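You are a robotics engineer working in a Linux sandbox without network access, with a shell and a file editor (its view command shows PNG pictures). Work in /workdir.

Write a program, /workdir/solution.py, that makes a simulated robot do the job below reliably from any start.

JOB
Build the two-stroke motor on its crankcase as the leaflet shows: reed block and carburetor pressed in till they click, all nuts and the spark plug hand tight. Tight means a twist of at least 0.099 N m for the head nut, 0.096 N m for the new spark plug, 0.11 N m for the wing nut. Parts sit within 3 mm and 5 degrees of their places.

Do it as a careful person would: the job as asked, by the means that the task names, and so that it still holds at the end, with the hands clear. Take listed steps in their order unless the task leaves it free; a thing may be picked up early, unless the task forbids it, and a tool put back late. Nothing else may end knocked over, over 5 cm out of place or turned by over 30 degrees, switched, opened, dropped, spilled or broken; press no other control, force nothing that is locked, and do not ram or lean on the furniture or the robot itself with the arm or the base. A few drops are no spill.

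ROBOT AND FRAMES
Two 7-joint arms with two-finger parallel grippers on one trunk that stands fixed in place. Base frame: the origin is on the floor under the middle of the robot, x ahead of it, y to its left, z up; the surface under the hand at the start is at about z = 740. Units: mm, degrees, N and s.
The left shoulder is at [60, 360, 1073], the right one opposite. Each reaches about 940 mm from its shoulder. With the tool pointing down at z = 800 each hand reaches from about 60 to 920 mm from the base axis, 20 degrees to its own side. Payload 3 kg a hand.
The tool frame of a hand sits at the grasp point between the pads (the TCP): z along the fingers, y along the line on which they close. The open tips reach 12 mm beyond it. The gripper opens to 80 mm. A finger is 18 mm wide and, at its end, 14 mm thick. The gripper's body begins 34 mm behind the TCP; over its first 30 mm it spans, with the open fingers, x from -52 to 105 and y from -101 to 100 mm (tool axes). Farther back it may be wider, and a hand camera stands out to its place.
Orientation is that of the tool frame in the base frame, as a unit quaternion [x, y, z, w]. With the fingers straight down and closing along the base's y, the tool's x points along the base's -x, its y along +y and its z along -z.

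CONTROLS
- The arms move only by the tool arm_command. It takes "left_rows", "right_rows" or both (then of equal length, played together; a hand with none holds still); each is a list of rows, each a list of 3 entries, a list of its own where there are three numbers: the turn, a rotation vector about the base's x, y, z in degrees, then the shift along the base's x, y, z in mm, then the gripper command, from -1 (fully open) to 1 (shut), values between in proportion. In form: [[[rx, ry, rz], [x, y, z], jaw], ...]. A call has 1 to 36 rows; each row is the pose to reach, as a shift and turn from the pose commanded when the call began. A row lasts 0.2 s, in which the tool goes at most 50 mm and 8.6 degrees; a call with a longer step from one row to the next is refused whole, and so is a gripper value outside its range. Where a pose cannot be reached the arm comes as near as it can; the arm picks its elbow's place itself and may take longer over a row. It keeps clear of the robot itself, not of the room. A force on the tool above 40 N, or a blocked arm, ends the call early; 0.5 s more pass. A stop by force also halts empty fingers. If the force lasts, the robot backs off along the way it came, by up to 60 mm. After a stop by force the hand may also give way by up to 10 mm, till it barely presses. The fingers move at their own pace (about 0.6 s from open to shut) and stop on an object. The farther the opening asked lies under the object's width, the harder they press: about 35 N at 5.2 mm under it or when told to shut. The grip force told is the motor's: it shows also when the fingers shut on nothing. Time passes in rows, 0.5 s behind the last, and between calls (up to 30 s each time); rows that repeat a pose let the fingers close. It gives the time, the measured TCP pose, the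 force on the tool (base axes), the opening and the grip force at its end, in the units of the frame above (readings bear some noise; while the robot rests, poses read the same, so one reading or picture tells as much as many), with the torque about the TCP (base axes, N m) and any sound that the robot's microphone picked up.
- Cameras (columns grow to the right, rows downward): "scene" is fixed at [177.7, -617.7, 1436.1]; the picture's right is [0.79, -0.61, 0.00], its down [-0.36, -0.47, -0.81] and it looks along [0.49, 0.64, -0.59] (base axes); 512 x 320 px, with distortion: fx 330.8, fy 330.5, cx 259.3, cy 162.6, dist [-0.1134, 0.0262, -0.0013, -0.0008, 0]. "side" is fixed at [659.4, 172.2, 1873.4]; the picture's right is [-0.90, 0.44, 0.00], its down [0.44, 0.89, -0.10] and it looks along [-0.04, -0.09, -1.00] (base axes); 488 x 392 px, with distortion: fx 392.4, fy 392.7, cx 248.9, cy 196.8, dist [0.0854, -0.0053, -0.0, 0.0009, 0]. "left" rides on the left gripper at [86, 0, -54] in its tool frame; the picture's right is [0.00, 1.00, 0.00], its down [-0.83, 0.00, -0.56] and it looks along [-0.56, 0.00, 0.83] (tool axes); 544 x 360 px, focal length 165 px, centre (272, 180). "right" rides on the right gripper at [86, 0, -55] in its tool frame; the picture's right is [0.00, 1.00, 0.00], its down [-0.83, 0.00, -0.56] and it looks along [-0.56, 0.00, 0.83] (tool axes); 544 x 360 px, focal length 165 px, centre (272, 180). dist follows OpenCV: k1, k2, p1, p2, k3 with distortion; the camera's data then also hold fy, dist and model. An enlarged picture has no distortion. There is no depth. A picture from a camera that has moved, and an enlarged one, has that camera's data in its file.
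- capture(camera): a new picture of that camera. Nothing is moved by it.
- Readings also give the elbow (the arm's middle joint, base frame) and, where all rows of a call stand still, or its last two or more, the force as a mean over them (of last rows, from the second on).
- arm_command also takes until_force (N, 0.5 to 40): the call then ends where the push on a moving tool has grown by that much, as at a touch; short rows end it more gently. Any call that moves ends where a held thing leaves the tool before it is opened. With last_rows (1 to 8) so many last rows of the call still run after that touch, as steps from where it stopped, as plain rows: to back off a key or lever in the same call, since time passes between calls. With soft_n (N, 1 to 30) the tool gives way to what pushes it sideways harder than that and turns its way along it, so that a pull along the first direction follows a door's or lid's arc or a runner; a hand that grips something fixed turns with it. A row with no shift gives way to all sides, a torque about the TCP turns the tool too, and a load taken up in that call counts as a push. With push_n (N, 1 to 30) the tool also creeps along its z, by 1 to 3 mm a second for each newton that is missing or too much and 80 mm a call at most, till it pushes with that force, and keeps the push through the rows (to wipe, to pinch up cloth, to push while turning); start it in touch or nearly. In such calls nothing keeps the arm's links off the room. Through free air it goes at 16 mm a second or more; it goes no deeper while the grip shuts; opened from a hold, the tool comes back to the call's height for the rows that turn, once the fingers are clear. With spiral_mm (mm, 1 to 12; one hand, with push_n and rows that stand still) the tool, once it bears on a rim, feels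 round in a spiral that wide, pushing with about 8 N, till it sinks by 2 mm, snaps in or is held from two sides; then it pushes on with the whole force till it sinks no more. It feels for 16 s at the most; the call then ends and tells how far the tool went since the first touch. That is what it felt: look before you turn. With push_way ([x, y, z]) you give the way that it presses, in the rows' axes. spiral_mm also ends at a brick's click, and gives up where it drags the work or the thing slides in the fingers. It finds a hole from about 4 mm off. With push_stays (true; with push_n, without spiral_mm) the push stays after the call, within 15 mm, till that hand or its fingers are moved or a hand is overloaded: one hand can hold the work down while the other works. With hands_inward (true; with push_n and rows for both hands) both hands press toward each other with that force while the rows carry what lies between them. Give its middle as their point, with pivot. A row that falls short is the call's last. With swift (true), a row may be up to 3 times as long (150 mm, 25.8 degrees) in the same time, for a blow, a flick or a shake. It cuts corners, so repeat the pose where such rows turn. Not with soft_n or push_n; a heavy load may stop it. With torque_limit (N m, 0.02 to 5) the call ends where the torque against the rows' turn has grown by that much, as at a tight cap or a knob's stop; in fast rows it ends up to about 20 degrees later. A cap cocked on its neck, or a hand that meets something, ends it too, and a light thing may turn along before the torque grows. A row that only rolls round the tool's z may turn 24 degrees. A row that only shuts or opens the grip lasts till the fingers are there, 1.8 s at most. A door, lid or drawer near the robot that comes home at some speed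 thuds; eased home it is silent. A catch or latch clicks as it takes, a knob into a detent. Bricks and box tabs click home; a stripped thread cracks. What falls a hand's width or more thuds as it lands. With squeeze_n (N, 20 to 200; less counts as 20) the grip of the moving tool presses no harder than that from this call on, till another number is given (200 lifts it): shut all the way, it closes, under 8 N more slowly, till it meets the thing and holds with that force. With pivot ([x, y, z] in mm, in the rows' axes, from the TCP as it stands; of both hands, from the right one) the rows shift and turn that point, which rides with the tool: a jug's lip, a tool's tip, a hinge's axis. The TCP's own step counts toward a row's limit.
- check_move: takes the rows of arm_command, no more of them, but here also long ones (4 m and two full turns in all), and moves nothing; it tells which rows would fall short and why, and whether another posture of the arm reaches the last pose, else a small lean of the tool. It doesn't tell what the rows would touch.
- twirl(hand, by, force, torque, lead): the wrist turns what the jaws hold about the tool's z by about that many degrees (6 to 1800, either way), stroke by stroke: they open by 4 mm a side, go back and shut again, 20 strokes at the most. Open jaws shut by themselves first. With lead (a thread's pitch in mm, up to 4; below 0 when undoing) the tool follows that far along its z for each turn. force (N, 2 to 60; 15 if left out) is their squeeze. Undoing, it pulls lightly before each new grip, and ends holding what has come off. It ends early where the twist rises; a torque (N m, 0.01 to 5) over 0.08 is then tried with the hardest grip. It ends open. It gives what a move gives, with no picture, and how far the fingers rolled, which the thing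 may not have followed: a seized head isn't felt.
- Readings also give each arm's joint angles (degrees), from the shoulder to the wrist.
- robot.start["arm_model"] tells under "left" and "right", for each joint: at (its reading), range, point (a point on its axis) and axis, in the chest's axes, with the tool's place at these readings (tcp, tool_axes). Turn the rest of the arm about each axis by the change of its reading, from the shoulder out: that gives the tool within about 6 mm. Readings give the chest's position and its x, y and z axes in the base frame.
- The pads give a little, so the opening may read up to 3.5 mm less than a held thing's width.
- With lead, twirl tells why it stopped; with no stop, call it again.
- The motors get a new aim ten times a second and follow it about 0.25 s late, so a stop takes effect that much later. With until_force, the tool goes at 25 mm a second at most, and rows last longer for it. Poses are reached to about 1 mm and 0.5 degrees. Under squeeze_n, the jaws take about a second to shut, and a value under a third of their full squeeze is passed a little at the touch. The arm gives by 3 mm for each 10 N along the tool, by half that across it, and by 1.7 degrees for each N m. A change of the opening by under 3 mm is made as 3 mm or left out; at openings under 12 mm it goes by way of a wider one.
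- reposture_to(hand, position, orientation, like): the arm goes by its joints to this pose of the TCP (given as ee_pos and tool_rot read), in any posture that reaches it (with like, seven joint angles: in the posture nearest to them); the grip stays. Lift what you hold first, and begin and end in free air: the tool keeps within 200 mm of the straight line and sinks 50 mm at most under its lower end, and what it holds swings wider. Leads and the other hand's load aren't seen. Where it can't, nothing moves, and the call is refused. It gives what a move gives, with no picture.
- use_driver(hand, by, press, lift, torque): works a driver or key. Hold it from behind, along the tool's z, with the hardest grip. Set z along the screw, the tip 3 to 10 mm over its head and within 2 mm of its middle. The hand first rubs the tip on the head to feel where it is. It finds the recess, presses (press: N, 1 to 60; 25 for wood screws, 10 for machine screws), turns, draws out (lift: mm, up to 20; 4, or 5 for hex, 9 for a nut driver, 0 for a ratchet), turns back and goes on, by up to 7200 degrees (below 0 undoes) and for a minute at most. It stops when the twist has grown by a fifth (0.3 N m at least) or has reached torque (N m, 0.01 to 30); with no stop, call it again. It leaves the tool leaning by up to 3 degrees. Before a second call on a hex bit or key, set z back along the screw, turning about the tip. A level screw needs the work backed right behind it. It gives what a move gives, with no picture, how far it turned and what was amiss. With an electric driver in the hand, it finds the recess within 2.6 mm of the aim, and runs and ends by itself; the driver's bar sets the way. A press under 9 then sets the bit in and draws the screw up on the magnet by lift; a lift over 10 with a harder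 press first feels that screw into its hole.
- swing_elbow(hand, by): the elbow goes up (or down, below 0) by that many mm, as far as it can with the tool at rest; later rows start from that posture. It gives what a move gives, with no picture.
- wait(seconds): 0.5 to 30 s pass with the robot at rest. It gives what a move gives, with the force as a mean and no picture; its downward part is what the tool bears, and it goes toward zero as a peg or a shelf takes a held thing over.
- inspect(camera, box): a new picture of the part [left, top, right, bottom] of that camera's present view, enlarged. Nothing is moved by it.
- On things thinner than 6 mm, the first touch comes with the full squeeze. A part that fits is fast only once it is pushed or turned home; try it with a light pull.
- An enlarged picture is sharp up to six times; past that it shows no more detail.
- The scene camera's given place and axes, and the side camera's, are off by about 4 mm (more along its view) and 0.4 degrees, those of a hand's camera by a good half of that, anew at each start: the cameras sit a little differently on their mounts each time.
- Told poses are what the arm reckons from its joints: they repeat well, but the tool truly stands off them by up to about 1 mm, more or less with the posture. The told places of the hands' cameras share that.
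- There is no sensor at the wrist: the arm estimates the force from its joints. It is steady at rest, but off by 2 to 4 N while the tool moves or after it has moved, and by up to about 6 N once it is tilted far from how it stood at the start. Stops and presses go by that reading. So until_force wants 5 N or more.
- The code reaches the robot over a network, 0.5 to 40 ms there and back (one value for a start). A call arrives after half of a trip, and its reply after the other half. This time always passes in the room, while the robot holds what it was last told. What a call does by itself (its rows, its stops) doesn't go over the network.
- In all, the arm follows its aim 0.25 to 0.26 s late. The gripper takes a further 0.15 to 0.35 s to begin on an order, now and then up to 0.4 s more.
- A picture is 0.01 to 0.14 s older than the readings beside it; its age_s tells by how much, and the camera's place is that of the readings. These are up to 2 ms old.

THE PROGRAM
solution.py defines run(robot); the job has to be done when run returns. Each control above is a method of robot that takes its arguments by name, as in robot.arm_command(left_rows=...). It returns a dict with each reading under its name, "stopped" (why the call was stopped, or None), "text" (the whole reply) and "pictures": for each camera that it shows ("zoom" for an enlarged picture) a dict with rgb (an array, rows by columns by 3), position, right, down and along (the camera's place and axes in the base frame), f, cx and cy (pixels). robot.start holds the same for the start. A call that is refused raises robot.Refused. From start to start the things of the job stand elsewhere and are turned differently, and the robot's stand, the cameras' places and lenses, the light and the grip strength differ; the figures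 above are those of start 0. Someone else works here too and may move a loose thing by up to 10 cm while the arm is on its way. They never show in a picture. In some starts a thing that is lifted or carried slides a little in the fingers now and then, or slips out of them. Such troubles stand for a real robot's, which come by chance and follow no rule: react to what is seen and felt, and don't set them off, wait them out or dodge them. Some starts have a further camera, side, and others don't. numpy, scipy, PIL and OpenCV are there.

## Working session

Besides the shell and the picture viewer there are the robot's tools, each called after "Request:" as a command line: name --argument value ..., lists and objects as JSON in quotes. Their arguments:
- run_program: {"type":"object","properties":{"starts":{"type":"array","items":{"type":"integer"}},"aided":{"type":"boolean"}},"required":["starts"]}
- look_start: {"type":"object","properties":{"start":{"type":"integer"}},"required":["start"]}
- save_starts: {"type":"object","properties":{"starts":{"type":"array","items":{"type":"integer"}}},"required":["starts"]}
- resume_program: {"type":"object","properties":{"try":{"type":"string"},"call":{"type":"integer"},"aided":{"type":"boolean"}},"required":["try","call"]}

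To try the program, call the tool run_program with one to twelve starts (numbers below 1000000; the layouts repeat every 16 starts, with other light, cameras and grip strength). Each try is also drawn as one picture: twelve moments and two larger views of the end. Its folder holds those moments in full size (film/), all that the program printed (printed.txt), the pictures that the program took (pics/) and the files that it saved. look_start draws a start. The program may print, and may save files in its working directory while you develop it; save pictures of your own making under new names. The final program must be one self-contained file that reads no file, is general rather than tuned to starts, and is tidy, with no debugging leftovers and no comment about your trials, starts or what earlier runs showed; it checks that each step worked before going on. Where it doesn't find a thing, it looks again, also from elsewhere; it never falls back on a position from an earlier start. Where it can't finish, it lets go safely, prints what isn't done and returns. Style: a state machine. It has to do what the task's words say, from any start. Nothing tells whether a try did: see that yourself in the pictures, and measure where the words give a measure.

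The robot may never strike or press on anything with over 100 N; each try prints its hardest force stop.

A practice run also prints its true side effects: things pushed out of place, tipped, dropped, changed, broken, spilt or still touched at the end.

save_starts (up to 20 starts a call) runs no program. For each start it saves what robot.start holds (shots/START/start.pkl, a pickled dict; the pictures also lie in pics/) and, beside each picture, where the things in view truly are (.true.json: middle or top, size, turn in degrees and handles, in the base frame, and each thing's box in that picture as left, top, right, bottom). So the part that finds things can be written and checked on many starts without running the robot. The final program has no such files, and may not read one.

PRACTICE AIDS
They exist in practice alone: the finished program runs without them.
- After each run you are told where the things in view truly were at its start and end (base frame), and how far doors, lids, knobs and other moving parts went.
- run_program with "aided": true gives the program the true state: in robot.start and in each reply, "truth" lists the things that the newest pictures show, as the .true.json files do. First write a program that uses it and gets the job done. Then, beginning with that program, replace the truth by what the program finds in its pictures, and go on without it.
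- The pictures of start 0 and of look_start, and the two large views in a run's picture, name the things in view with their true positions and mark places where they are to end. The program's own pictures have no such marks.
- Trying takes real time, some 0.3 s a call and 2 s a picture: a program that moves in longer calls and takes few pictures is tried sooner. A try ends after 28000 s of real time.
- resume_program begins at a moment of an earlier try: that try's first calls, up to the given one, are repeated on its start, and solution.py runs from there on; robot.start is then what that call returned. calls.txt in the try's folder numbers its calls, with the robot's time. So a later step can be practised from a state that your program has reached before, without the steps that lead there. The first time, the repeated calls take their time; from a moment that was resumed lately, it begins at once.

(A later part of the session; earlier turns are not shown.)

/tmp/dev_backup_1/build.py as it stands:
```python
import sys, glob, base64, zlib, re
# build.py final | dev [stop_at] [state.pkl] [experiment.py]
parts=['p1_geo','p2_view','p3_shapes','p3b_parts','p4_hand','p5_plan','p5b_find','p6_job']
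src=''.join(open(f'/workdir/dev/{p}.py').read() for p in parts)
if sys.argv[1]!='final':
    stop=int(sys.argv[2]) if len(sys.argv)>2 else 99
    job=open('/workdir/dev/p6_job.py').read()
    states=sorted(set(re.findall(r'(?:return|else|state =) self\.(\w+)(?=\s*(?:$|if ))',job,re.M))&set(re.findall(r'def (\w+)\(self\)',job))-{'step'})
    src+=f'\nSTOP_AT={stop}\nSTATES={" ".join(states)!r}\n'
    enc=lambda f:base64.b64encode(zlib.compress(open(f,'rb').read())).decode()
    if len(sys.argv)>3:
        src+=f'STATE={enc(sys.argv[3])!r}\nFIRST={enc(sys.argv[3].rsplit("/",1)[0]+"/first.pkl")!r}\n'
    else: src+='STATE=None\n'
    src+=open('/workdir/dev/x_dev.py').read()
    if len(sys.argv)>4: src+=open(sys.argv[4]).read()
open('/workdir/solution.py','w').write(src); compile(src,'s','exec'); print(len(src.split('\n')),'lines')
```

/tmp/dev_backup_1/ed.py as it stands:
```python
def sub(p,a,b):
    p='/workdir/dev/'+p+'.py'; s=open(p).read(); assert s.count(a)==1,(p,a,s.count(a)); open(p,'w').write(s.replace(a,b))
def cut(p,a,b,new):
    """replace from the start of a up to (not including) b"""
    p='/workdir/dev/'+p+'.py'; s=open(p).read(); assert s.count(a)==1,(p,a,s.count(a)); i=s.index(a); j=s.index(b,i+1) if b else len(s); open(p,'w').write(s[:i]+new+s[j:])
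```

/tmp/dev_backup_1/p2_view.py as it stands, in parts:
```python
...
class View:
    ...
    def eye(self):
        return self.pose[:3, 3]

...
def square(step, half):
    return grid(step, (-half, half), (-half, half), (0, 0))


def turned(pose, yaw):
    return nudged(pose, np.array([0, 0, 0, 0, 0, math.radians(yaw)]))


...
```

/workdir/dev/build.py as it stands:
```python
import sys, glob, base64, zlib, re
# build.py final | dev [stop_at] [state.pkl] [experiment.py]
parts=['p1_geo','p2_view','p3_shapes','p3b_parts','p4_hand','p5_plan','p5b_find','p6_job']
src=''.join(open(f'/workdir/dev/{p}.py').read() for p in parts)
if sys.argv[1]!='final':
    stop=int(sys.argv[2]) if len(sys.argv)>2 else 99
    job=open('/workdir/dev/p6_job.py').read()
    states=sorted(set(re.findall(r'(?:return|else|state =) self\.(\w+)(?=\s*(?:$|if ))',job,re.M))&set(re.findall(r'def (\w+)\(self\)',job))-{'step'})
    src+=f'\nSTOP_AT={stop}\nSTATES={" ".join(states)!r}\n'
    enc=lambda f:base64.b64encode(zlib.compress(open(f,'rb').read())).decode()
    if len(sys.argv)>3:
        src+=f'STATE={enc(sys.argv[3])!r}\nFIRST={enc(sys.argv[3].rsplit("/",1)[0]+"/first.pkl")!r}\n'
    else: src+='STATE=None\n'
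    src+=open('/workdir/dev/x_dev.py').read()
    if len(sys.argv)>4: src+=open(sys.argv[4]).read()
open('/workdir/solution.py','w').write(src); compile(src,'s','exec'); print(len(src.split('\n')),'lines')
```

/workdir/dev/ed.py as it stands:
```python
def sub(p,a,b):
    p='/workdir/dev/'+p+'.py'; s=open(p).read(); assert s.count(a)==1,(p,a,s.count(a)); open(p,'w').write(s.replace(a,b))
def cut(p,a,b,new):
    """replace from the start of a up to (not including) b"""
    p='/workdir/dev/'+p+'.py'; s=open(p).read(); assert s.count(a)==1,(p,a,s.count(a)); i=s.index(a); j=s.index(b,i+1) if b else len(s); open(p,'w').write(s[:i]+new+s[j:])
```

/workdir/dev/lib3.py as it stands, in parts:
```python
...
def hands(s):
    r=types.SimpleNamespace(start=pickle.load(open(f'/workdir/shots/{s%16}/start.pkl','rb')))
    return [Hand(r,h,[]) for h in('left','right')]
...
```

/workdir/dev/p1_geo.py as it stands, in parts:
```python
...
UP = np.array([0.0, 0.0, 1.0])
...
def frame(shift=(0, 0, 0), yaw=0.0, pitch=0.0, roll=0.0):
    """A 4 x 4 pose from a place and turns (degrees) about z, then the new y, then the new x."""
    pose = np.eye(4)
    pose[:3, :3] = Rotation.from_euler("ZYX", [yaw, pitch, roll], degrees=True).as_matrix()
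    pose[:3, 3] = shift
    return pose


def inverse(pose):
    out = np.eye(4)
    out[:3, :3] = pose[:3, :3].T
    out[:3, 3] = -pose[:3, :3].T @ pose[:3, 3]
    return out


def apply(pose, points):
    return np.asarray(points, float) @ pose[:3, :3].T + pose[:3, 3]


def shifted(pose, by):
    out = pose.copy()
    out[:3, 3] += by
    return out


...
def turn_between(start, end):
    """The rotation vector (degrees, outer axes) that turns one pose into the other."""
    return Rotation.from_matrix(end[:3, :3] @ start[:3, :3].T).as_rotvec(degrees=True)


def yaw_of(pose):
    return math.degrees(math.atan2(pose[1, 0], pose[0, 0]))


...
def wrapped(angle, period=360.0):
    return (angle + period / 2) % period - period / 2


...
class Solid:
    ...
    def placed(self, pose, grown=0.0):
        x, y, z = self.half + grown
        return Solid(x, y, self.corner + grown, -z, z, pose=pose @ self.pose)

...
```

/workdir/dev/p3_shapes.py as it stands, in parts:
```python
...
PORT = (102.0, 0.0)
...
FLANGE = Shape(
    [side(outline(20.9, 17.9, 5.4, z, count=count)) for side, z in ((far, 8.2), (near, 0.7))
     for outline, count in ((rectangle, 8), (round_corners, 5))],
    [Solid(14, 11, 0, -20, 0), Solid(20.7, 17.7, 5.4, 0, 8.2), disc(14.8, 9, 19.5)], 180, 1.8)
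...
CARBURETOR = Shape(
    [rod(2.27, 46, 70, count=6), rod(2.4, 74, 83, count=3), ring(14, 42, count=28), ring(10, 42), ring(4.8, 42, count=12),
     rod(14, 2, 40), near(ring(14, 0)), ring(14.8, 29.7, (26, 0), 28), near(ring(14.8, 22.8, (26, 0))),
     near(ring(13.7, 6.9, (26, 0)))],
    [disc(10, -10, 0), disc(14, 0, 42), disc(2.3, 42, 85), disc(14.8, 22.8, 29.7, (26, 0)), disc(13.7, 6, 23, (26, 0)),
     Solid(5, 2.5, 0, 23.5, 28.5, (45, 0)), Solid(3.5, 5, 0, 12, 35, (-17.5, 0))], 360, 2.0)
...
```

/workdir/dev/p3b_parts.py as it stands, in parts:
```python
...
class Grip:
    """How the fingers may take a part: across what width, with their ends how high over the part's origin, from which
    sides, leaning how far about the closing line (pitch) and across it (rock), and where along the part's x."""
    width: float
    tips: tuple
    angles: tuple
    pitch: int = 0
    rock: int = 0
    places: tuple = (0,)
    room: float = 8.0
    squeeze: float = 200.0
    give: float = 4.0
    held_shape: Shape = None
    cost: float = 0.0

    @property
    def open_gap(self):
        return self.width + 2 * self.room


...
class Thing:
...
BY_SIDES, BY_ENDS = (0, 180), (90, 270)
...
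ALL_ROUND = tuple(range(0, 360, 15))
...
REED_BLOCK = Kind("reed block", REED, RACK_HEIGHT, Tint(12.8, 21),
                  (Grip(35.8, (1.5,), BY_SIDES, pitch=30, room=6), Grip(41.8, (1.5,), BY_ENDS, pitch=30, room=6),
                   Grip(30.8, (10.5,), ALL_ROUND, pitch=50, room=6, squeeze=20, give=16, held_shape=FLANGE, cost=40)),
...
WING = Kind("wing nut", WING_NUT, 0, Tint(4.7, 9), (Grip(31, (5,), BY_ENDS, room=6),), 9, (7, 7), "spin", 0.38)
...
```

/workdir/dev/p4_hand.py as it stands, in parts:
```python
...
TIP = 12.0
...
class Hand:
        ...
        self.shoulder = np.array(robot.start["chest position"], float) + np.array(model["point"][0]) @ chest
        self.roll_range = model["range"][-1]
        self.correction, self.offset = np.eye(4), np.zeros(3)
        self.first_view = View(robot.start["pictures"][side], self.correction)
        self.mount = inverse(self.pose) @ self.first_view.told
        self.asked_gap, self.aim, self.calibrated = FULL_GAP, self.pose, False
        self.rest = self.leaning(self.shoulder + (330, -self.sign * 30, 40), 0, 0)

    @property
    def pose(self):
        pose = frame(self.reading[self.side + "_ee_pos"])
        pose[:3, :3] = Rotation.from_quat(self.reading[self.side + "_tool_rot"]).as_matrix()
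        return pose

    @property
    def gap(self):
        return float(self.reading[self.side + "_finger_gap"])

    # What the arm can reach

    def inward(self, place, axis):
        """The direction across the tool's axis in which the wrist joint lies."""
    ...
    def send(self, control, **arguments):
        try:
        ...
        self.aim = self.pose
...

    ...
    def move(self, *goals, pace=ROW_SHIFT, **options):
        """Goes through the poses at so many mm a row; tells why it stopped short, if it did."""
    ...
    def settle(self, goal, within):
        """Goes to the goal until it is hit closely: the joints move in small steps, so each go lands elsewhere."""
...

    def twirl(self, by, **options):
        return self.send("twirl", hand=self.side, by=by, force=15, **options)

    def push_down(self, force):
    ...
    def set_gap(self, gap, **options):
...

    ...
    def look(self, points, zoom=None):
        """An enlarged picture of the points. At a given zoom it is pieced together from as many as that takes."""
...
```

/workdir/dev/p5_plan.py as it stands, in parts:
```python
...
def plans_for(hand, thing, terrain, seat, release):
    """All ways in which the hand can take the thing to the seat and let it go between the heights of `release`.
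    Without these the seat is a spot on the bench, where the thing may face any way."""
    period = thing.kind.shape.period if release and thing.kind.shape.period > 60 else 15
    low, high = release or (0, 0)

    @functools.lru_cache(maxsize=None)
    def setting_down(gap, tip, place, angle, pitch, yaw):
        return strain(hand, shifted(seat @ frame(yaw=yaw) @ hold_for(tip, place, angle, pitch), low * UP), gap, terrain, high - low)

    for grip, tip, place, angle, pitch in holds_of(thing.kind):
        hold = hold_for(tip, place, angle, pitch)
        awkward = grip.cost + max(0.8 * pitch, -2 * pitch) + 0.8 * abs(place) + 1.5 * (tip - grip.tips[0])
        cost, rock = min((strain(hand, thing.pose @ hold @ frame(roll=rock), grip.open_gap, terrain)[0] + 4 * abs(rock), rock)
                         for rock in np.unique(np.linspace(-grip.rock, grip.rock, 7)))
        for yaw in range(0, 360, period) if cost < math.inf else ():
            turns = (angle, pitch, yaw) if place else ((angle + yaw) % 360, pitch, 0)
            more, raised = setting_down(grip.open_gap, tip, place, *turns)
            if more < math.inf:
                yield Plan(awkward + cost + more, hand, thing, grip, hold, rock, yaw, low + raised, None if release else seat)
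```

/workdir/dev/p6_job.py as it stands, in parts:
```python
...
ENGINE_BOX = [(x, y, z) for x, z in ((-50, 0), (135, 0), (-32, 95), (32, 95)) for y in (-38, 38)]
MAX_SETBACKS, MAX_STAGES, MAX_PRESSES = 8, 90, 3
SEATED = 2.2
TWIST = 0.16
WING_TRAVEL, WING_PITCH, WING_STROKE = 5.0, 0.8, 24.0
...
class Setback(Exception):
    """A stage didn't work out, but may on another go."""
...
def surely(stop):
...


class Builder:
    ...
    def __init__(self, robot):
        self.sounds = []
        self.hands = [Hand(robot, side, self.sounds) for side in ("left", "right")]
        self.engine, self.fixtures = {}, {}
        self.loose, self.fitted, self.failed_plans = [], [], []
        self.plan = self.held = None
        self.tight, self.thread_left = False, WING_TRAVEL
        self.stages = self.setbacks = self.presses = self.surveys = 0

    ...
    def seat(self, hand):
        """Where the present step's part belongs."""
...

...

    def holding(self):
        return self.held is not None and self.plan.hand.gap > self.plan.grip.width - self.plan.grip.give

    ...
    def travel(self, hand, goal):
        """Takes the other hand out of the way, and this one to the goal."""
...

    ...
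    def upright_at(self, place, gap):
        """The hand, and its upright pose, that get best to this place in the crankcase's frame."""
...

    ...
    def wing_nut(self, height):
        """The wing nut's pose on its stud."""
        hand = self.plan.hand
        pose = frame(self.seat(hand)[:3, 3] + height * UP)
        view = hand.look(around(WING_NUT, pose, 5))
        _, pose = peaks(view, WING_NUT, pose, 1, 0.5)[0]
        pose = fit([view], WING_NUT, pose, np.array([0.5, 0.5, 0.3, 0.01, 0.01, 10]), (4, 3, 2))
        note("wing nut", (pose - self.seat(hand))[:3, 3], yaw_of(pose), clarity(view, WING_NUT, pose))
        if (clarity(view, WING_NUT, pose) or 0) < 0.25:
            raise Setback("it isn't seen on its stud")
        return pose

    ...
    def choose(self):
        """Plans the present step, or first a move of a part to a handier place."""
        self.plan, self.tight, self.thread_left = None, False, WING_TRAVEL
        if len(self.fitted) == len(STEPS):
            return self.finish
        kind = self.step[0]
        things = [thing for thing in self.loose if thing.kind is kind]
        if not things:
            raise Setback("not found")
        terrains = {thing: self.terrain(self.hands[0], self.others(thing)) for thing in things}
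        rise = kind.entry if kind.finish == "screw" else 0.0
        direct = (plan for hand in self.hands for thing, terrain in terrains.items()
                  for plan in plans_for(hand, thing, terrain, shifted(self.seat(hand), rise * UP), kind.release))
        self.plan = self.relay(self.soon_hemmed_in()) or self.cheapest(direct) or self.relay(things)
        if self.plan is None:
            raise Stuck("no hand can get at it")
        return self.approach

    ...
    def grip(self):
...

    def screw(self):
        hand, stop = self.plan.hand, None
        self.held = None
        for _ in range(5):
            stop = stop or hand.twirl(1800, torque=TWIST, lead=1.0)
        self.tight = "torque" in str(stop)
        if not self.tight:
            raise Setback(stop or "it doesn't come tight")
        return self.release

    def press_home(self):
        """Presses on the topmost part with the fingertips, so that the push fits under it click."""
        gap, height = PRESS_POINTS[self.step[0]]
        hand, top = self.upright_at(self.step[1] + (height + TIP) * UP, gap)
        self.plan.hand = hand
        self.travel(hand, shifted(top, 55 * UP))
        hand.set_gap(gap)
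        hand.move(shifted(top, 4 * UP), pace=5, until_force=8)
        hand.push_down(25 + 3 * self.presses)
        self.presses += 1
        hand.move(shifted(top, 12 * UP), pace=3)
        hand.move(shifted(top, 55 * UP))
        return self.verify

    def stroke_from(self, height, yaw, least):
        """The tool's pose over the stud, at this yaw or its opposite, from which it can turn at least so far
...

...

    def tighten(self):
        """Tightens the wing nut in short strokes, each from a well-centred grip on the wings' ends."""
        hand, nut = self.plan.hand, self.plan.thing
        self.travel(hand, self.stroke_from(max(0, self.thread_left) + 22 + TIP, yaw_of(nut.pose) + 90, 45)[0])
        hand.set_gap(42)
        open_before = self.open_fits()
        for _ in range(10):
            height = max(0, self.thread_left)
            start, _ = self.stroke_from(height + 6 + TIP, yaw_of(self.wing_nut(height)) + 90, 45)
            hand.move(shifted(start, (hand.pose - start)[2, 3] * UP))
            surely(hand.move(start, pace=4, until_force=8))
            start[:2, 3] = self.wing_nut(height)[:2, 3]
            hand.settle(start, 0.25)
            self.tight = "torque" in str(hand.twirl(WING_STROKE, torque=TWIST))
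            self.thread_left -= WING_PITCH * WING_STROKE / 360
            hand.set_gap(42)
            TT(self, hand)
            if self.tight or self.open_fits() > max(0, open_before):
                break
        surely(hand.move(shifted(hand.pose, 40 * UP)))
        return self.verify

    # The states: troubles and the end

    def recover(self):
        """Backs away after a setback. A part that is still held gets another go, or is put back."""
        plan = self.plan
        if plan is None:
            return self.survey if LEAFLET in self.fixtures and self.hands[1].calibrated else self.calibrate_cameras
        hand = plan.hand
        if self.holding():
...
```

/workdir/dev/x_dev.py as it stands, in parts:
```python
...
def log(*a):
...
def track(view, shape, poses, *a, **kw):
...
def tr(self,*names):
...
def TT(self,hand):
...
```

View /tmp/a.png

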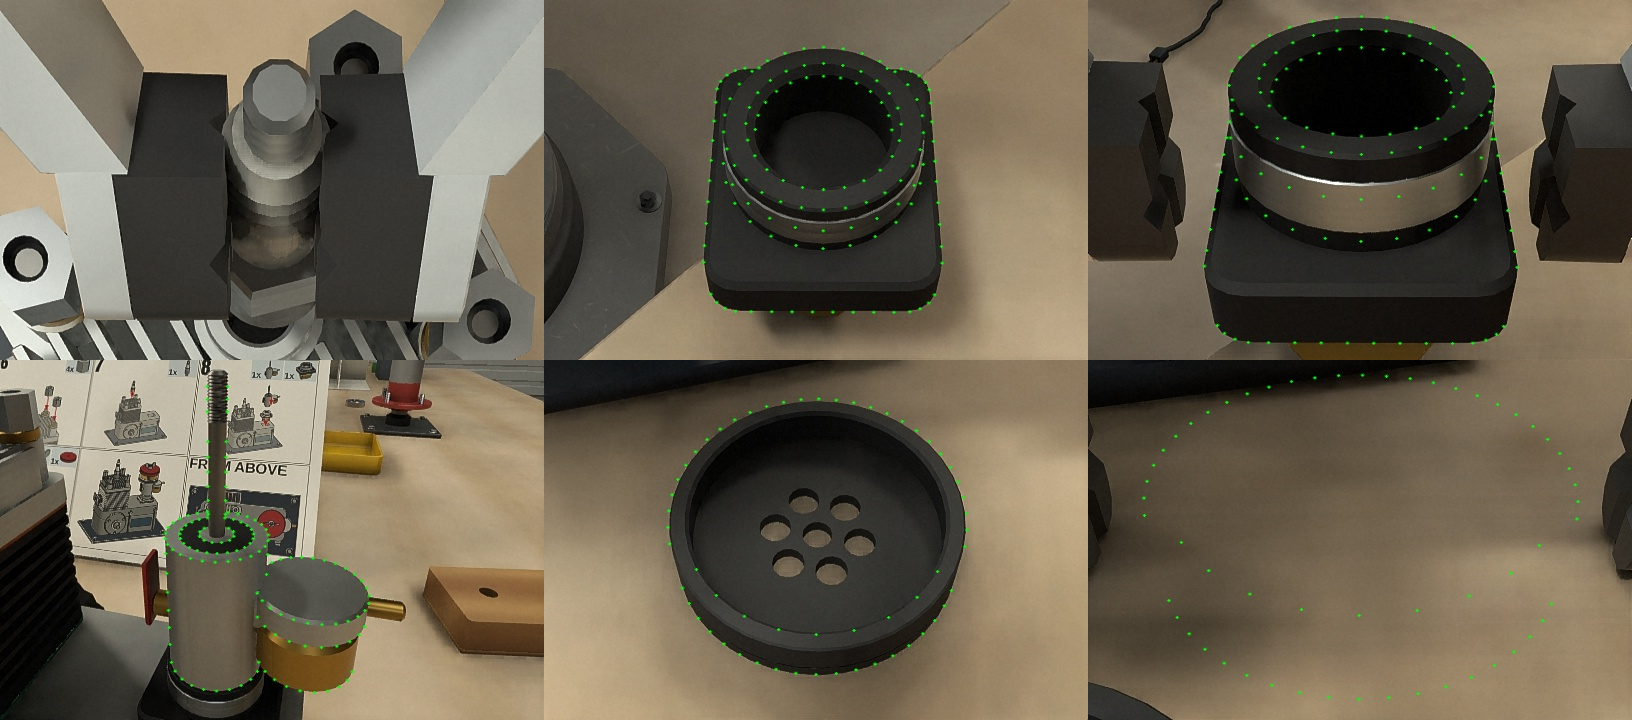

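```bash
cd /workdir; cat > /tmp/e.py <<'EOF'
exec(open('/workdir/dev/ed.py').read())
cut('p3b_parts','''                  (Grip(35.8, (1.5,), BY_SIDES''','''CARB = ''','''                  (Grip(30.8, (10.5,), ALL_ROUND, pitch=50, room=6, squeeze=20, give=16, held_shape=FLANGE),), 20, (0, 0), "press")
''')
sub('p3b_parts','''    cost: float = 0.0
''','')
sub('p5_plan','awkward = grip.cost + max(','awkward = max(')
EOF
python /tmp/e.py
cat > dev/e1.py <<'EOF'
def EXPERIMENT(self):
    import types
    hand=self.hands[1]; self.plan=types.SimpleNamespace(hand=hand,thing=Thing(WING,self.seat(hand)))
    def go(by,face=False,lead_in=0,**kw):
        gap=12 if face else 42
        hand.move(shifted(hand.pose,(self.seat(hand)[2,3]+22+TIP-hand.pose[2,3])*UP))
        hand.set_gap(gap)
        nut=self.wing_nut(0)
        start,_=self.stroke_from((9.8 if face else 6)+TIP,yaw_of(nut)+(0 if face else 90)-lead_in,45)
        hand.move(shifted(start,(hand.pose-start)[2,3]*UP))
        hand.move(start,pace=4,until_force=8)
        start[:2,3]=self.wing_nut(0)[:2,3] if not face else nut[:2,3]
        hand.settle(start,0.25)
        stop=hand.send('twirl',hand=hand.side,by=by,**kw); hand.set_gap(gap); TT(self,hand)
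        return stop
    for i in range(8):
        if 'torque' in str(go(24,force=40,torque=0.16)): break
    go(24,force=40,torque=0.16)
    go(-12,force=40,torque=0.11)
    go(-24,force=40,torque=0.4); go(-24,force=40,torque=0.4); go(-24,force=40,torque=0.4)
    for i in range(6):
        if 'torque' in str(go(24,True,force=15,torque=0.16)): break
    go(24,True,force=15,torque=0.16)
    go(-12,True,force=15,torque=0.11)
    return None
EOF
python dev/build.py dev 99 runs/043_start5/state_510.pkl dev/e1.py
```

```text
1828 lines
```

Request:
resume_program --try "043_start5" --call 638 --aided true

```text
start 5: the program ran to its end; ended at 2031 s after 221 calls; force stops 0; side effects: none; picture: runs/044_start5/film.png
truly, at the start (base frame, mm): base gasket middle [688.0, 171.0, 761.0], turned -92.0 degrees; finned cylinder middle [815.0, 56.0, 766.0], turned -112.0 degrees; head gasket middle [685.0, 51.0, 761.0], turned -92.0 degrees; cylinder head middle [851.0, 176.0, 754.0], turned -89.0 degrees; head washer middle [617.0, 188.0, 760.0], turned -92.0 degrees; head washer middle [615.0, 138.0, 760.0], turned -92.0 degrees; head washer middle [614.0, 88.0, 760.0], turned -92.0 degrees; head washer middle [612.0, 38.0, 760.0], turned -92.0 degrees; filter dish middle [851.0, -267.0, 745.0], turned -105.0 degrees; pleated filter middle [748.0, -466.0, 754.0], turned -60.0 degrees; filter cover middle [754.0, -549.0, 745.0], turned -103.0 degrees; head nut middle [757.0, -374.0, 746.0], turned -72.0 degrees; head nut middle [683.0, -313.0, 746.0], turned -63.0 degrees; head nut middle [643.0, -368.0, 746.0], turned -38.0 degrees; head nut middle [612.0, -501.0, 746.0], turned -35.0 degrees; new spark plug middle [856.0, -392.0, 789.0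], turned -65.0 degrees
truly, at the end (base frame, mm): base gasket middle [735.0, -119.0, 821.0], turned -90.0 degrees; finned cylinder middle [735.0, -112.0, 848.0], turned -90.0 degrees; head gasket middle [735.0, -120.0, 874.0], turned -90.0 degrees; cylinder head middle [735.0, -120.0, 889.0], turned -90.0 degrees; head washer middle [755.0, -147.0, 901.0], turned -158.0 degrees; head washer middle [715.0, -93.0, 901.0], turned 148.0 degrees; head washer middle [755.0, -93.0, 901.0], turned -168.0 degrees; filter dish middle [735.0, -222.0, 889.0], turned 113.0 degrees; pleated filter middle [736.0, -221.0, 900.0], turned -23.0 degrees; filter cover middle [736.0, -222.0, 912.0], turned -68.0 degrees; head nut middle [755.0, -147.0, 909.0], turned -53.0 degrees; head nut middle [715.0, -147.0, 909.0], turned -120.0 degrees; head nut middle [715.0, -93.0, 909.0], turned -57.0 degrees; head nut middle [755.0, -93.0, 909.0], turned -1.0 degrees; new spark plug middle [735.0, -120.0, 926.0], turned 150.0 degrees; reed block middle [735.0, -222.0, 821.0], turned 88.0 degrees
```

```bash
cd /workdir; cat > dev/wl.sh <<'EOF'
#!/bin/bash
grep -E "NOTE wing|twirl|TRUTH|heard|PRINT" runs/$1/log.txt | awk -F'[][]' -v a=${2:-0} '$2>=a' | sed -E "s/\('(head nut|filter cover|reed block)'[^)]*\)//g; s/ +/ /g; s/ F \[.*\] gap/ gap/; s/, \[[0-9., ]*\]\)/)/g; s/stopped: the twist.*/TORQUE/; s/NOTE wing nut/nut/; s/fingers //; s/'//g; s/small carburetor/carb/" | cut -c1-200
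EOF
chmod +x dev/wl.sh; dev/wl.sh 044_start5
```

```text
[514] nut [-0.54 -0.15 0.04] 37.09 0.36
[517] nut [ 0.69 -0.12 -0. ] 37.39 0.57
[526] twirl r 0 {by: 24, force: 40, torque: 0.16} [735.8, -221.5, 934.8] gap 45.8 0.1 t 1741.4 rolled: 24.0 strokes: 1
[527] TRUTH 
[530] nut [ 0.11 -0.23 0.18] 13.01 0.42
[533] nut [-0.01 -0.51 -0.18] 13.06 0.52
[538] twirl r 0 {by: 24, force: 40, torque: 0.16} [735.2, -221.8, 934.8] gap 45.8 0.0 t 1756.4 rolled: 24.0 strokes: 1
[539] TRUTH 
[542] nut [-0.21 -0.56 0.03] -10.68 0.48
[545] nut [-0.04 -0.51 -0.09] -10.14 0.41
[550] twirl r 0 {by: 24, force: 40, torque: 0.16} [736.1, -221.5, 934.7] gap 45.8 0.1 t 1771.4 rolled: 24.0 strokes: 1
[551] TRUTH 
[554] nut [-0.43 -0.51 0.09] -34.94 0.54
[557] nut [-0.54 -1.12 0.12] -28.17 0.5
[565] twirl r 0 {by: 24, force: 40, torque: 0.16} [734.7, -222.0, 934.3] gap 29.8 36.8 t 1794.2 rolled: 14.0 strokes: 2 stopped: it has come off its thread and is still held
[566] TRUTH 
[569] nut [-0.67 -0.57 0.09] -58.19 0.51
[572] nut [-0.35 -0.28 0.11] -57.83 0.46
[579] twirl r 0 {by: 24, force: 40, torque: 0.16} [735.6, -221.2, 934.1] gap 45.8 0.0 t 1816.5 rolled: 2.0 strokes: 2 TORQUE
[580] TRUTH 
[583] nut [-0.32 -0.42 0.18] -65.49 0.49
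[586] nut [-0.25 -0.2 0.06] -65.6 0.46
[593] twirl r 0 {by: 24, force: 40, torque: 0.16} [735.6, -221.2, 934.6] gap 45.8 0.0 t 1838.8 rolled: 2.0 strokes: 2 TORQUE
[594] TRUTH 
[597] nut [-0.62 -0.4 0.06] -71.13 0.48
[600] nut [-0.65 -0.36 -0.12] -71.23 0.48
[605] twirl r 0 {by: -12, force: 40, torque: 0.11} [734.8, -221.5, 935.1] gap 45.8 0.1 t 1859.2 rolled: -1.0 strokes: 2 TORQUE
[606] TRUTH 
[609] nut [-0.8 -0.28 0.04] -69.42 0.47
[612] nut [-0.58 0.04 -0.12] -69.38 0.51
[620] twirl r 0 {by: -24, force: 40, torque: 0.4} [735.2, -221.6, 934.8] gap 45.8 0.1 t 1875.1 rolled: -24.0 strokes: 1
[621] TRUTH 
[624] nut [-0.44 -0.59 0.13] -45.55 0.52
[627] nut [-0.35 -0.42 -0.2 ] -45.63 0.53
[632] twirl r 0 {by: -24, force: 40, torque: 0.4} [735.5, -221.5, 934.7] gap 45.8 0.0 t 1888.8 rolled: -24.0 strokes: 1
[633] TRUTH 
[636] nut [-0.16 -0.64 0.09] -21.6 0.49
[639] nut [-0.06 -0.68 0.16] -32.52 0.45
[644] twirl r 0 {by: -24, force: 40, torque: 0.4} [735.4, -221.7, 934.8] gap 45.8 0.1 t 1902.7 rolled: -24.0 strokes: 1
[645] TRUTH 
[648] nut [ 0.02 -0.95 0.26] 6.31 0.42
[655] twirl r 0 {by: 24, force: 15, torque: 0.16} [735.6, -221.7, 938.4] gap 9.8 0.1 t 1919.7 rolled: 24.0 strokes: 1
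[656] TRUTH 
[659] nut [-0.84 0.32 0.35] -17.92 0.43
[667] twirl r 0 {by: 24, force: 15, torque: 0.16} [735.0, -220.7, 938.9] gap 9.7 0.0 t 1939.2 rolled: 24.0 strokes: 1
[668] TRUTH 
[671] nut [ 0.85 -0.57 0.23] -41.73 0.45
[678] twirl r 0 {by: 24, force: 15, torque: 0.16} [736.3, -222.1, 938.4] gap 2.9 17.6 t 1951.1 rolled: 14.0 strokes: 1 stopped: it has come off its thread and is still held
[679] TRUTH 
[682] nut [ 0.65 -0.68 0.29] -55.82 0.46
[689] twirl r 0 {by: 24, force: 15, torque: 0.16} [735.9, -222.2, 939.0] gap 2.8 19.8 t 1964.3 rolled: 24.0 strokes: 1 stopped: it has come off its thread and is still held
[690] TRUTH 
[693] nut [ 0.36 -1.02 0.16] -79.43 0.48
[700] twirl r 0 {by: 24, force: 15, torque: 0.16} [735.7, -222.2, 938.3] gap 9.7 0.2 t 1984.0 rolled: 2.0 strokes: 2 TORQUE
[701] TRUTH 
[704] nut [ 0.32 -0.94 0.19] -84.6 0.5
[711] twirl r 0 {by: 24, force: 15, torque: 0.16} [735.7, -222.6, 938.5] gap 9.5 0.2 t 2003.5 rolled: 1.0 strokes: 2 TORQUE
[712] TRUTH 
[715] nut [ 0.15 -0.8 0.27] 85.46 0.49
[730] twirl r 0 {by: -12, force: 15, torque: 0.11} [735.6, -222.1, 938.7] gap 9.7 0.1 t 2029.4 rolled: -1.0 strokes: 2 TORQUE
[731] TRUTH 
```

```bash
cd /workdir; cat > /tmp/e.py <<'EOF'
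exec(open('/workdir/dev/ed.py').read())
J='p6_job'
sub('p4_hand','''    def twirl(self, by, **options):
        return self.send("twirl", hand=self.side, by=by, force=15, **options)
''','''    def twirl(self, by, force=15, **options):
        return self.send("twirl", hand=self.side, by=by, force=force, **options)
''')
sub(J,'MAX_SETBACKS, MAX_STAGES, MAX_PRESSES = 8, 90, 3','MAX_SETBACKS, MAX_STAGES, MAX_PRESSES = 8, 70, 3')
sub(J,'''        self.tight, self.thread_left = False, WING_TRAVEL
        self.stages''','''        self.tight, self.thread_left, self.slips = False, WING_TRAVEL, 0
        self.stages''')
cut(J,'''    def tighten(self):''','''    # The states: troubles''','''    def tighten(self):
        """One short stroke on the wing nut, from a well-centred grip on the wings' ends or, if that slips, their faces."""
        hand, nut, height = self.plan.hand, self.plan.thing, max(0, self.thread_left)
        gap, tip, across, squeeze = (42, 6, 90, 40) if self.slips < 2 else (12, 9.8, 0, 15)
        expected, open_fits = yaw_of(nut.pose), self.open_fits()
        self.travel(hand, self.stroke_from(height + 22 + TIP, expected + across, 45)[0])
        hand.set_gap(gap)
        seen = [self.wing_nut(height)]
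        start, _ = self.stroke_from(height + tip + TIP, yaw_of(seen[0]) + across, 45)
        hand.move(shifted(start, (hand.pose - start)[2, 3] * UP))
        surely(hand.move(start, pace=4, until_force=8))
        seen.append(self.wing_nut(height))
        lags = [wrapped(yaw_of(pose) - expected, 180) for pose in seen]
        lag = float(np.median([0, *lags]))
        start = turned(start, lag - lags[0])
        start[:2, 3] = seen[-1][:2, 3]
        hand.settle(start, 0.25)
        self.tight = "torque" in str(hand.twirl(WING_STROKE, squeeze, torque=TWIST))
        nut.pose = turned(nut.pose, lag - WING_STROKE)
        self.thread_left -= WING_PITCH * (WING_STROKE - lag) / 360
        self.slips += lag > 0.6 * WING_STROKE
        hand.set_gap(gap)
        TT(self, hand)
        surely(hand.move(shifted(hand.pose, 20 * UP)))
        return self.release if self.tight or self.open_fits() > max(0, open_fits) else self.tighten

''')
EOF
python /tmp/e.py
cat > dev/e1.py <<'EOF'
def EXPERIMENT(self):
    import types
    hand=self.hands[1]; self.plan=types.SimpleNamespace(hand=hand,thing=Thing(WING,self.seat(hand)))
    self.loose=[self.plan.thing]
    def carb():
        hand.set_gap(80)
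        e=self.engine[hand]
        self.travel(hand,frame(apply(e,(125,0,140)),yaw_of(e)+180,180))
        pose=e@frame((*PORT,21)); view=hand.look(apply(pose,[(x,y,z) for x in (0,52) for y in (-25,25) for z in (0,40)]))
        view.blockers+=[s.placed(e) for t in self.fitted[15:] for s in t.solids]
        f,c=track(view,CARBURETOR,[turned(pose,y) for y in (0,-3,3,-6,6,-9,9,-12,12)],square(0.5,1),0.7,np.array([0.4,0.4,0.5,0.1,0.1,10]),np.eye(4))
        log('PRINT carb',(inverse(pose)@f)[:3,3],turn_between(pose,f),c); tr(self,'carb')
    def go(by,**kw):
        self.travel(hand,self.stroke_from(22+TIP,yaw_of(self.plan.thing.pose)+90,45)[0])
        hand.set_gap(42)
        nut=self.plan.thing.pose=self.wing_nut(0)
        start,_=self.stroke_from(6+TIP,yaw_of(nut)+90,45)
        hand.move(shifted(start,(hand.pose-start)[2,3]*UP))
        hand.move(start,pace=4,until_force=8)
        start[:2,3]=self.wing_nut(0)[:2,3]
        hand.settle(start,0.35)
        stop=hand.twirl(by,40,**kw); hand.set_gap(42); hand.move(shifted(hand.pose,20*UP))
        return stop
    carb()
    for t in (0.02,0.04,0.06,0.08,0.10,0.12,0.14,0.16,0.2):
        for i in range(5):
            if 'torque' in str(go(24,torque=t)): break
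    self.wing_nut(0)
    carb()
    for place,tip,gap in (((27,20,83),2,25),((0,0,83),14,28)):
        h,goal=self.upright_at(np.array(place)+(tip+TIP)*UP,gap)
        self.travel(h,shifted(goal,55*UP)); h.set_gap(gap); h.move(goal,pace=4,until_force=8)
        for t in (0.10,0.12,0.14,0.17,0.2):
            if 'torque' not in str(h.twirl(-12,torque=t)): break
        h.twirl(90,torque=0.22,lead=1.0); h.set_gap(gap)
        for t in (0.14,0.17,0.2,0.25):
            if 'torque' not in str(h.twirl(-12,torque=t)): break
        h.set_gap(gap); h.move(shifted(h.pose,60*UP))
    return None
EOF
python dev/build.py dev 99 runs/043_start5/state_510.pkl dev/e1.py
```

```text
1846 lines
```

Request:
resume_program --try "043_start5" --call 638 --aided true

```text
start 5: the program ran to its end; ended at 1994 s after 173 calls; force stops 0; side effects: none; picture: runs/045_start5/film.png
truly, at the start (base frame, mm): base gasket middle [688.0, 171.0, 761.0], turned -92.0 degrees; finned cylinder middle [815.0, 56.0, 766.0], turned -112.0 degrees; head gasket middle [685.0, 51.0, 761.0], turned -92.0 degrees; cylinder head middle [851.0, 176.0, 754.0], turned -89.0 degrees; head washer middle [617.0, 188.0, 760.0], turned -92.0 degrees; head washer middle [615.0, 138.0, 760.0], turned -92.0 degrees; head washer middle [614.0, 88.0, 760.0], turned -92.0 degrees; head washer middle [612.0, 38.0, 760.0], turned -92.0 degrees; filter dish middle [851.0, -267.0, 745.0], turned -105.0 degrees; pleated filter middle [748.0, -466.0, 754.0], turned -60.0 degrees; filter cover middle [754.0, -549.0, 745.0], turned -103.0 degrees; head nut middle [757.0, -374.0, 746.0], turned -72.0 degrees; head nut middle [683.0, -313.0, 746.0], turned -63.0 degrees; head nut middle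 [643.0, -368.0, 746.0], turned -38.0 degrees; head nut middle [612.0, -501.0, 746.0], turned -35.0 degrees; new spark plug middle [856.0, -392.0, 789.0], turned -65.0 degrees
truly, at the end (base frame, mm): finned cylinder middle [735.0, -112.0, 848.0], turned -90.0 degrees; head gasket middle [735.0, -120.0, 874.0], turned -90.0 degrees; cylinder head middle [735.0, -120.0, 889.0], turned -90.0 degrees; head washer middle [715.0, -147.0, 901.0], turned -152.0 degrees; head washer middle [755.0, -147.0, 901.0], turned -158.0 degrees; head washer middle [715.0, -93.0, 901.0], turned 148.0 degrees; filter dish middle [735.0, -222.0, 889.0], turned 119.0 degrees; pleated filter middle [736.0, -221.0, 900.0], turned -16.0 degrees; filter cover middle [736.0, -221.0, 912.0], turned -60.0 degrees; head nut middle [755.0, -147.0, 909.0], turned -53.0 degrees; head nut middle [715.0, -147.0, 909.0], turned -120.0 degrees; head nut middle [715.0, -93.0, 909.0], turned -57.0 degrees; head nut middle [755.0, -93.0, 909.0], turned -1.0 degrees; new spark plug middle [735.0, -120.0, 926.0], turned 150.0 degrees; reed block middle [735.0, -222.0, 821.0], turned 92.0 degrees; small carburetor middle [736.0, -236.0, 879.0], turned -88.0 degrees
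[681] wing nut: it isn't seen on its stud
[683] Traceback (most recent call last):
  File "solution.py", line 1798, in run
    _run(robot)
    ~~~~^^^^^^^
  File "solution.py", line 1679, in run
    Builder(robot).run()
    ~~~~~~~~~~~~~~~~~~^^
  File "solution.py", line 1135, in run
    state = state()
  File "solution.py", line 1775, in g
    r = f(self)
  File "solution.py", line 1646, in recover
    hand.set_gap(max(hand.gap, plan.grip.open_gap))
                               ^^^^^^^^^
AttributeError: 'types.SimpleNamespace' object has no attribute 'grip'
```

```bash
cd /workdir; dev/wl.sh 045_start5 | cut -c1-170
```

```text
[514] PRINT carb [0.12 0. 0.17] [ 0.03 -0.01 0.95] 0.6647468999067226
[514] TRUTH (carb, [735.0, -236.0, 879.0], -89.0, 0)
[517] nut [ 0.47 -0.02 0.04] 37.34 0.47
[520] nut [ 0.68 -0.57 -0.07] 37.22 0.58
[524] twirl r 0 {by: 24, force: 40, torque: 0.02} [736.1, -222.1, 935.4] gap 45.8 0.2 t 1749.3 rolled: 0.0 strokes: 2 TORQUE
[529] nut [ 0.39 -0.26 0.02] 36.31 0.53
[532] nut [ 0.6 -0.42 -0.38] 36.28 0.58
[538] twirl r 0 {by: 24, force: 40, torque: 0.04} [735.8, -221.8, 935.3] gap 45.8 0.1 t 1771.6 rolled: 0.0 strokes: 2 TORQUE
[543] nut [ 0.37 -0.35 0.04] 34.48 0.53
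[546] nut [ 0.32 -0.23 -0.13] 34.47 0.56
[550] twirl r 0 {by: 24, force: 40, torque: 0.06} [735.7, -221.5, 934.7] gap 45.8 0.1 t 1792.8 rolled: 1.0 strokes: 2 TORQUE
[555] nut [ 0.33 -0.32 0.12] 31.86 0.52
[558] nut [ 0.32 -0.06 -0.13] 31.79 0.56
[562] twirl r 0 {by: 24, force: 40, torque: 0.08} [736.4, -221.3, 935.0] gap 29.8 36.4 t 1805.0 heard: pop rolled: 1.0 strokes: 1 stopped: it has come off its thread and 
[563] arm_c r 1 [736.4, -221.2, 935.0] gap 41.9 0.1 t 1805.9 heard: snap
[567] nut [ 0.5 -0.33 0.1 ] 30.73 0.51
[570] nut [ 0.75 -0.17 0.07] 30.8 0.56
[577] twirl r 0 {by: 24, force: 40, torque: 0.08} [735.8, -221.0, 934.7] gap 29.8 37.3 t 1818.7 rolled: 1.0 strokes: 1 stopped: it has come off its thread and is still he
[582] nut [ 0.44 -0.25 0.06] 29.47 0.52
[585] nut [ 0.35 -0.1 0.06] 29.59 0.57
[590] twirl r 0 {by: 24, force: 40, torque: 0.08} [735.6, -221.7, 934.5] gap 29.8 36.8 t 1838.4 rolled: 1.0 strokes: 2 stopped: it has come off its thread and is still he
[595] nut [ 0.72 -0.67 0.01] 25.97 0.51
[598] nut [ 0.29 -0.11 0. ] 25.67 0.57
[602] twirl r 0 {by: 24, force: 40, torque: 0.08} [735.7, -221.1, 935.3] gap 45.8 0.1 t 1859.4 rolled: 2.0 strokes: 2 TORQUE
[607] nut [ 0.17 -0.21 0.18] 20.82 0.48
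[610] nut [ 0.24 -0.37 0.03] 20.84 0.55
[614] twirl r 0 {by: 24, force: 40, torque: 0.1} [735.4, -221.7, 934.9] gap 45.8 0.1 t 1881.6 rolled: 2.0 strokes: 2 TORQUE
[619] nut [ 0.28 -0.5 0.1 ] 4.35 0.49
[622] nut [ 0.22 -0.29 -0.13] 4.46 0.52
[628] twirl r 0 {by: 24, force: 40, torque: 0.12} [735.6, -221.7, 934.7] gap 45.8 0.0 t 1898.9 heard: pop rolled: 24.0 strokes: 1
[633] nut [ 0.29 -0.42 -0.06] -19.68 0.5
[636] nut [-0.35 -1.07 0.11] -27.83 0.48
[641] twirl r 0 {by: 24, force: 40, torque: 0.12} [735.2, -222.0, 934.6] gap 45.8 0.2 t 1922.3 heard: snap rolled: 2.0 strokes: 2 TORQUE
[646] nut [-0.06 -0.64 0.14] -30.35 0.51
[649] nut [-0.12 -0.63 -0.12] -30.33 0.54
[654] twirl r 0 {by: 24, force: 40, torque: 0.14} [734.8, -222.1, 934.5] gap 45.8 0.0 t 1945.3 rolled: 1.0 strokes: 2 TORQUE
[659] nut [-0.18 -0.53 -0.03] -44.82 0.51
[662] nut [-0.4 -0.57 -0.04] -44.24 0.51
[666] twirl r 0 {by: 24, force: 40, torque: 0.16} [735.2, -221.8, 934.9] gap 45.8 0.0 t 1967.7 rolled: 1.0 strokes: 2 TORQUE
[671] nut [-0.37 -0.31 -0.02] -59.19 0.55
[674] nut [-0.55 -0.48 -0.06] -59.39 0.49
[678] twirl r 0 {by: 24, force: 40, torque: 0.2} [735.3, -221.4, 934.5] gap 45.8 0.1 t 1991.7 rolled: 14.0 strokes: 2 TORQUE
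[681] nut [-1.28 -0.35 0.04] 89.69 0.24
[681] PRINT wing nut: it isnt seen on its stud
[682] TRUTH 
[683] TRUTH 
[683] PRINT Traceback (most recent call last):
```

```bash
cd /workdir; cat > /tmp/e.py <<'EOF'
exec(open('/workdir/dev/ed.py').read())
J='p6_job'
cut(J,'''        hand, stop = self.plan.hand, None
        self.held = None''','''    def press_home''','''        self.held, self.torque_stops = None, 0
        for _ in range(7):
            stop = self.twist(1800, 15, lead=1.0)
            if self.tight:
                return self.release
            if not self.torque_stops:
                surely(stop)
        raise Setback("it doesn't come tight")

''')
sub(J,'''    def screw(self):
''','''    def twist(self, by, squeeze, **options):
        stop = self.plan.hand.twirl(by, squeeze, torque=TWIST, **options)
        self.torque_stops = self.torque_stops + 1 if "torque" in str(stop) else self.torque_stops if stop else 0
        return stop

    def screw(self):
''')
sub(J,'''            if not self.torque_stops:
                surely(stop)
''','''            if "torque" not in str(stop):
                surely(stop)
''')
sub(J,'''        self.tight, self.thread_left, self.slips = False, WING_TRAVEL, 0
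        self.stages = self.setbacks = self.presses = self.surveys = 0
''','''        self.thread_left = WING_TRAVEL
        self.stages = self.setbacks = self.surveys = self.presses = self.torque_stops = self.slips = 0
''')
sub(J,'''        self.plan, self.tight, self.thread_left = None, False, WING_TRAVEL
''','''        self.plan, self.torque_stops, self.thread_left = None, 0, WING_TRAVEL
''')
sub(J,'''    def holding(self):''','''    @property
    def tight(self):
        """A single stop at the torque may be a chance snag; two in a row are the seat."""
        return self.torque_stops >= 2

    def holding(self):''')
sub(J,'''        self.tight = "torque" in str(hand.twirl(WING_STROKE, squeeze, torque=TWIST))
        nut.pose = turned(nut.pose, lag - WING_STROKE)
        self.thread_left -= WING_PITCH * (WING_STROKE - lag) / 360
        self.slips += lag > 0.6 * WING_STROKE
''','''        turn = WING_STROKE / 3 if self.twist(WING_STROKE, squeeze) else WING_STROKE
        nut.pose = turned(nut.pose, lag - turn)
        self.thread_left -= WING_PITCH * (turn - lag) / 360
        self.slips += lag > 0.6 * WING_STROKE
''')
sub(J,'''WING_NUT, pose) or 0) < 0.25:''','''WING_NUT, pose) or 0) < 0.2:''')
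EOF
python /tmp/e.py; python dev/build.py dev
```

```text
1816 lines
```

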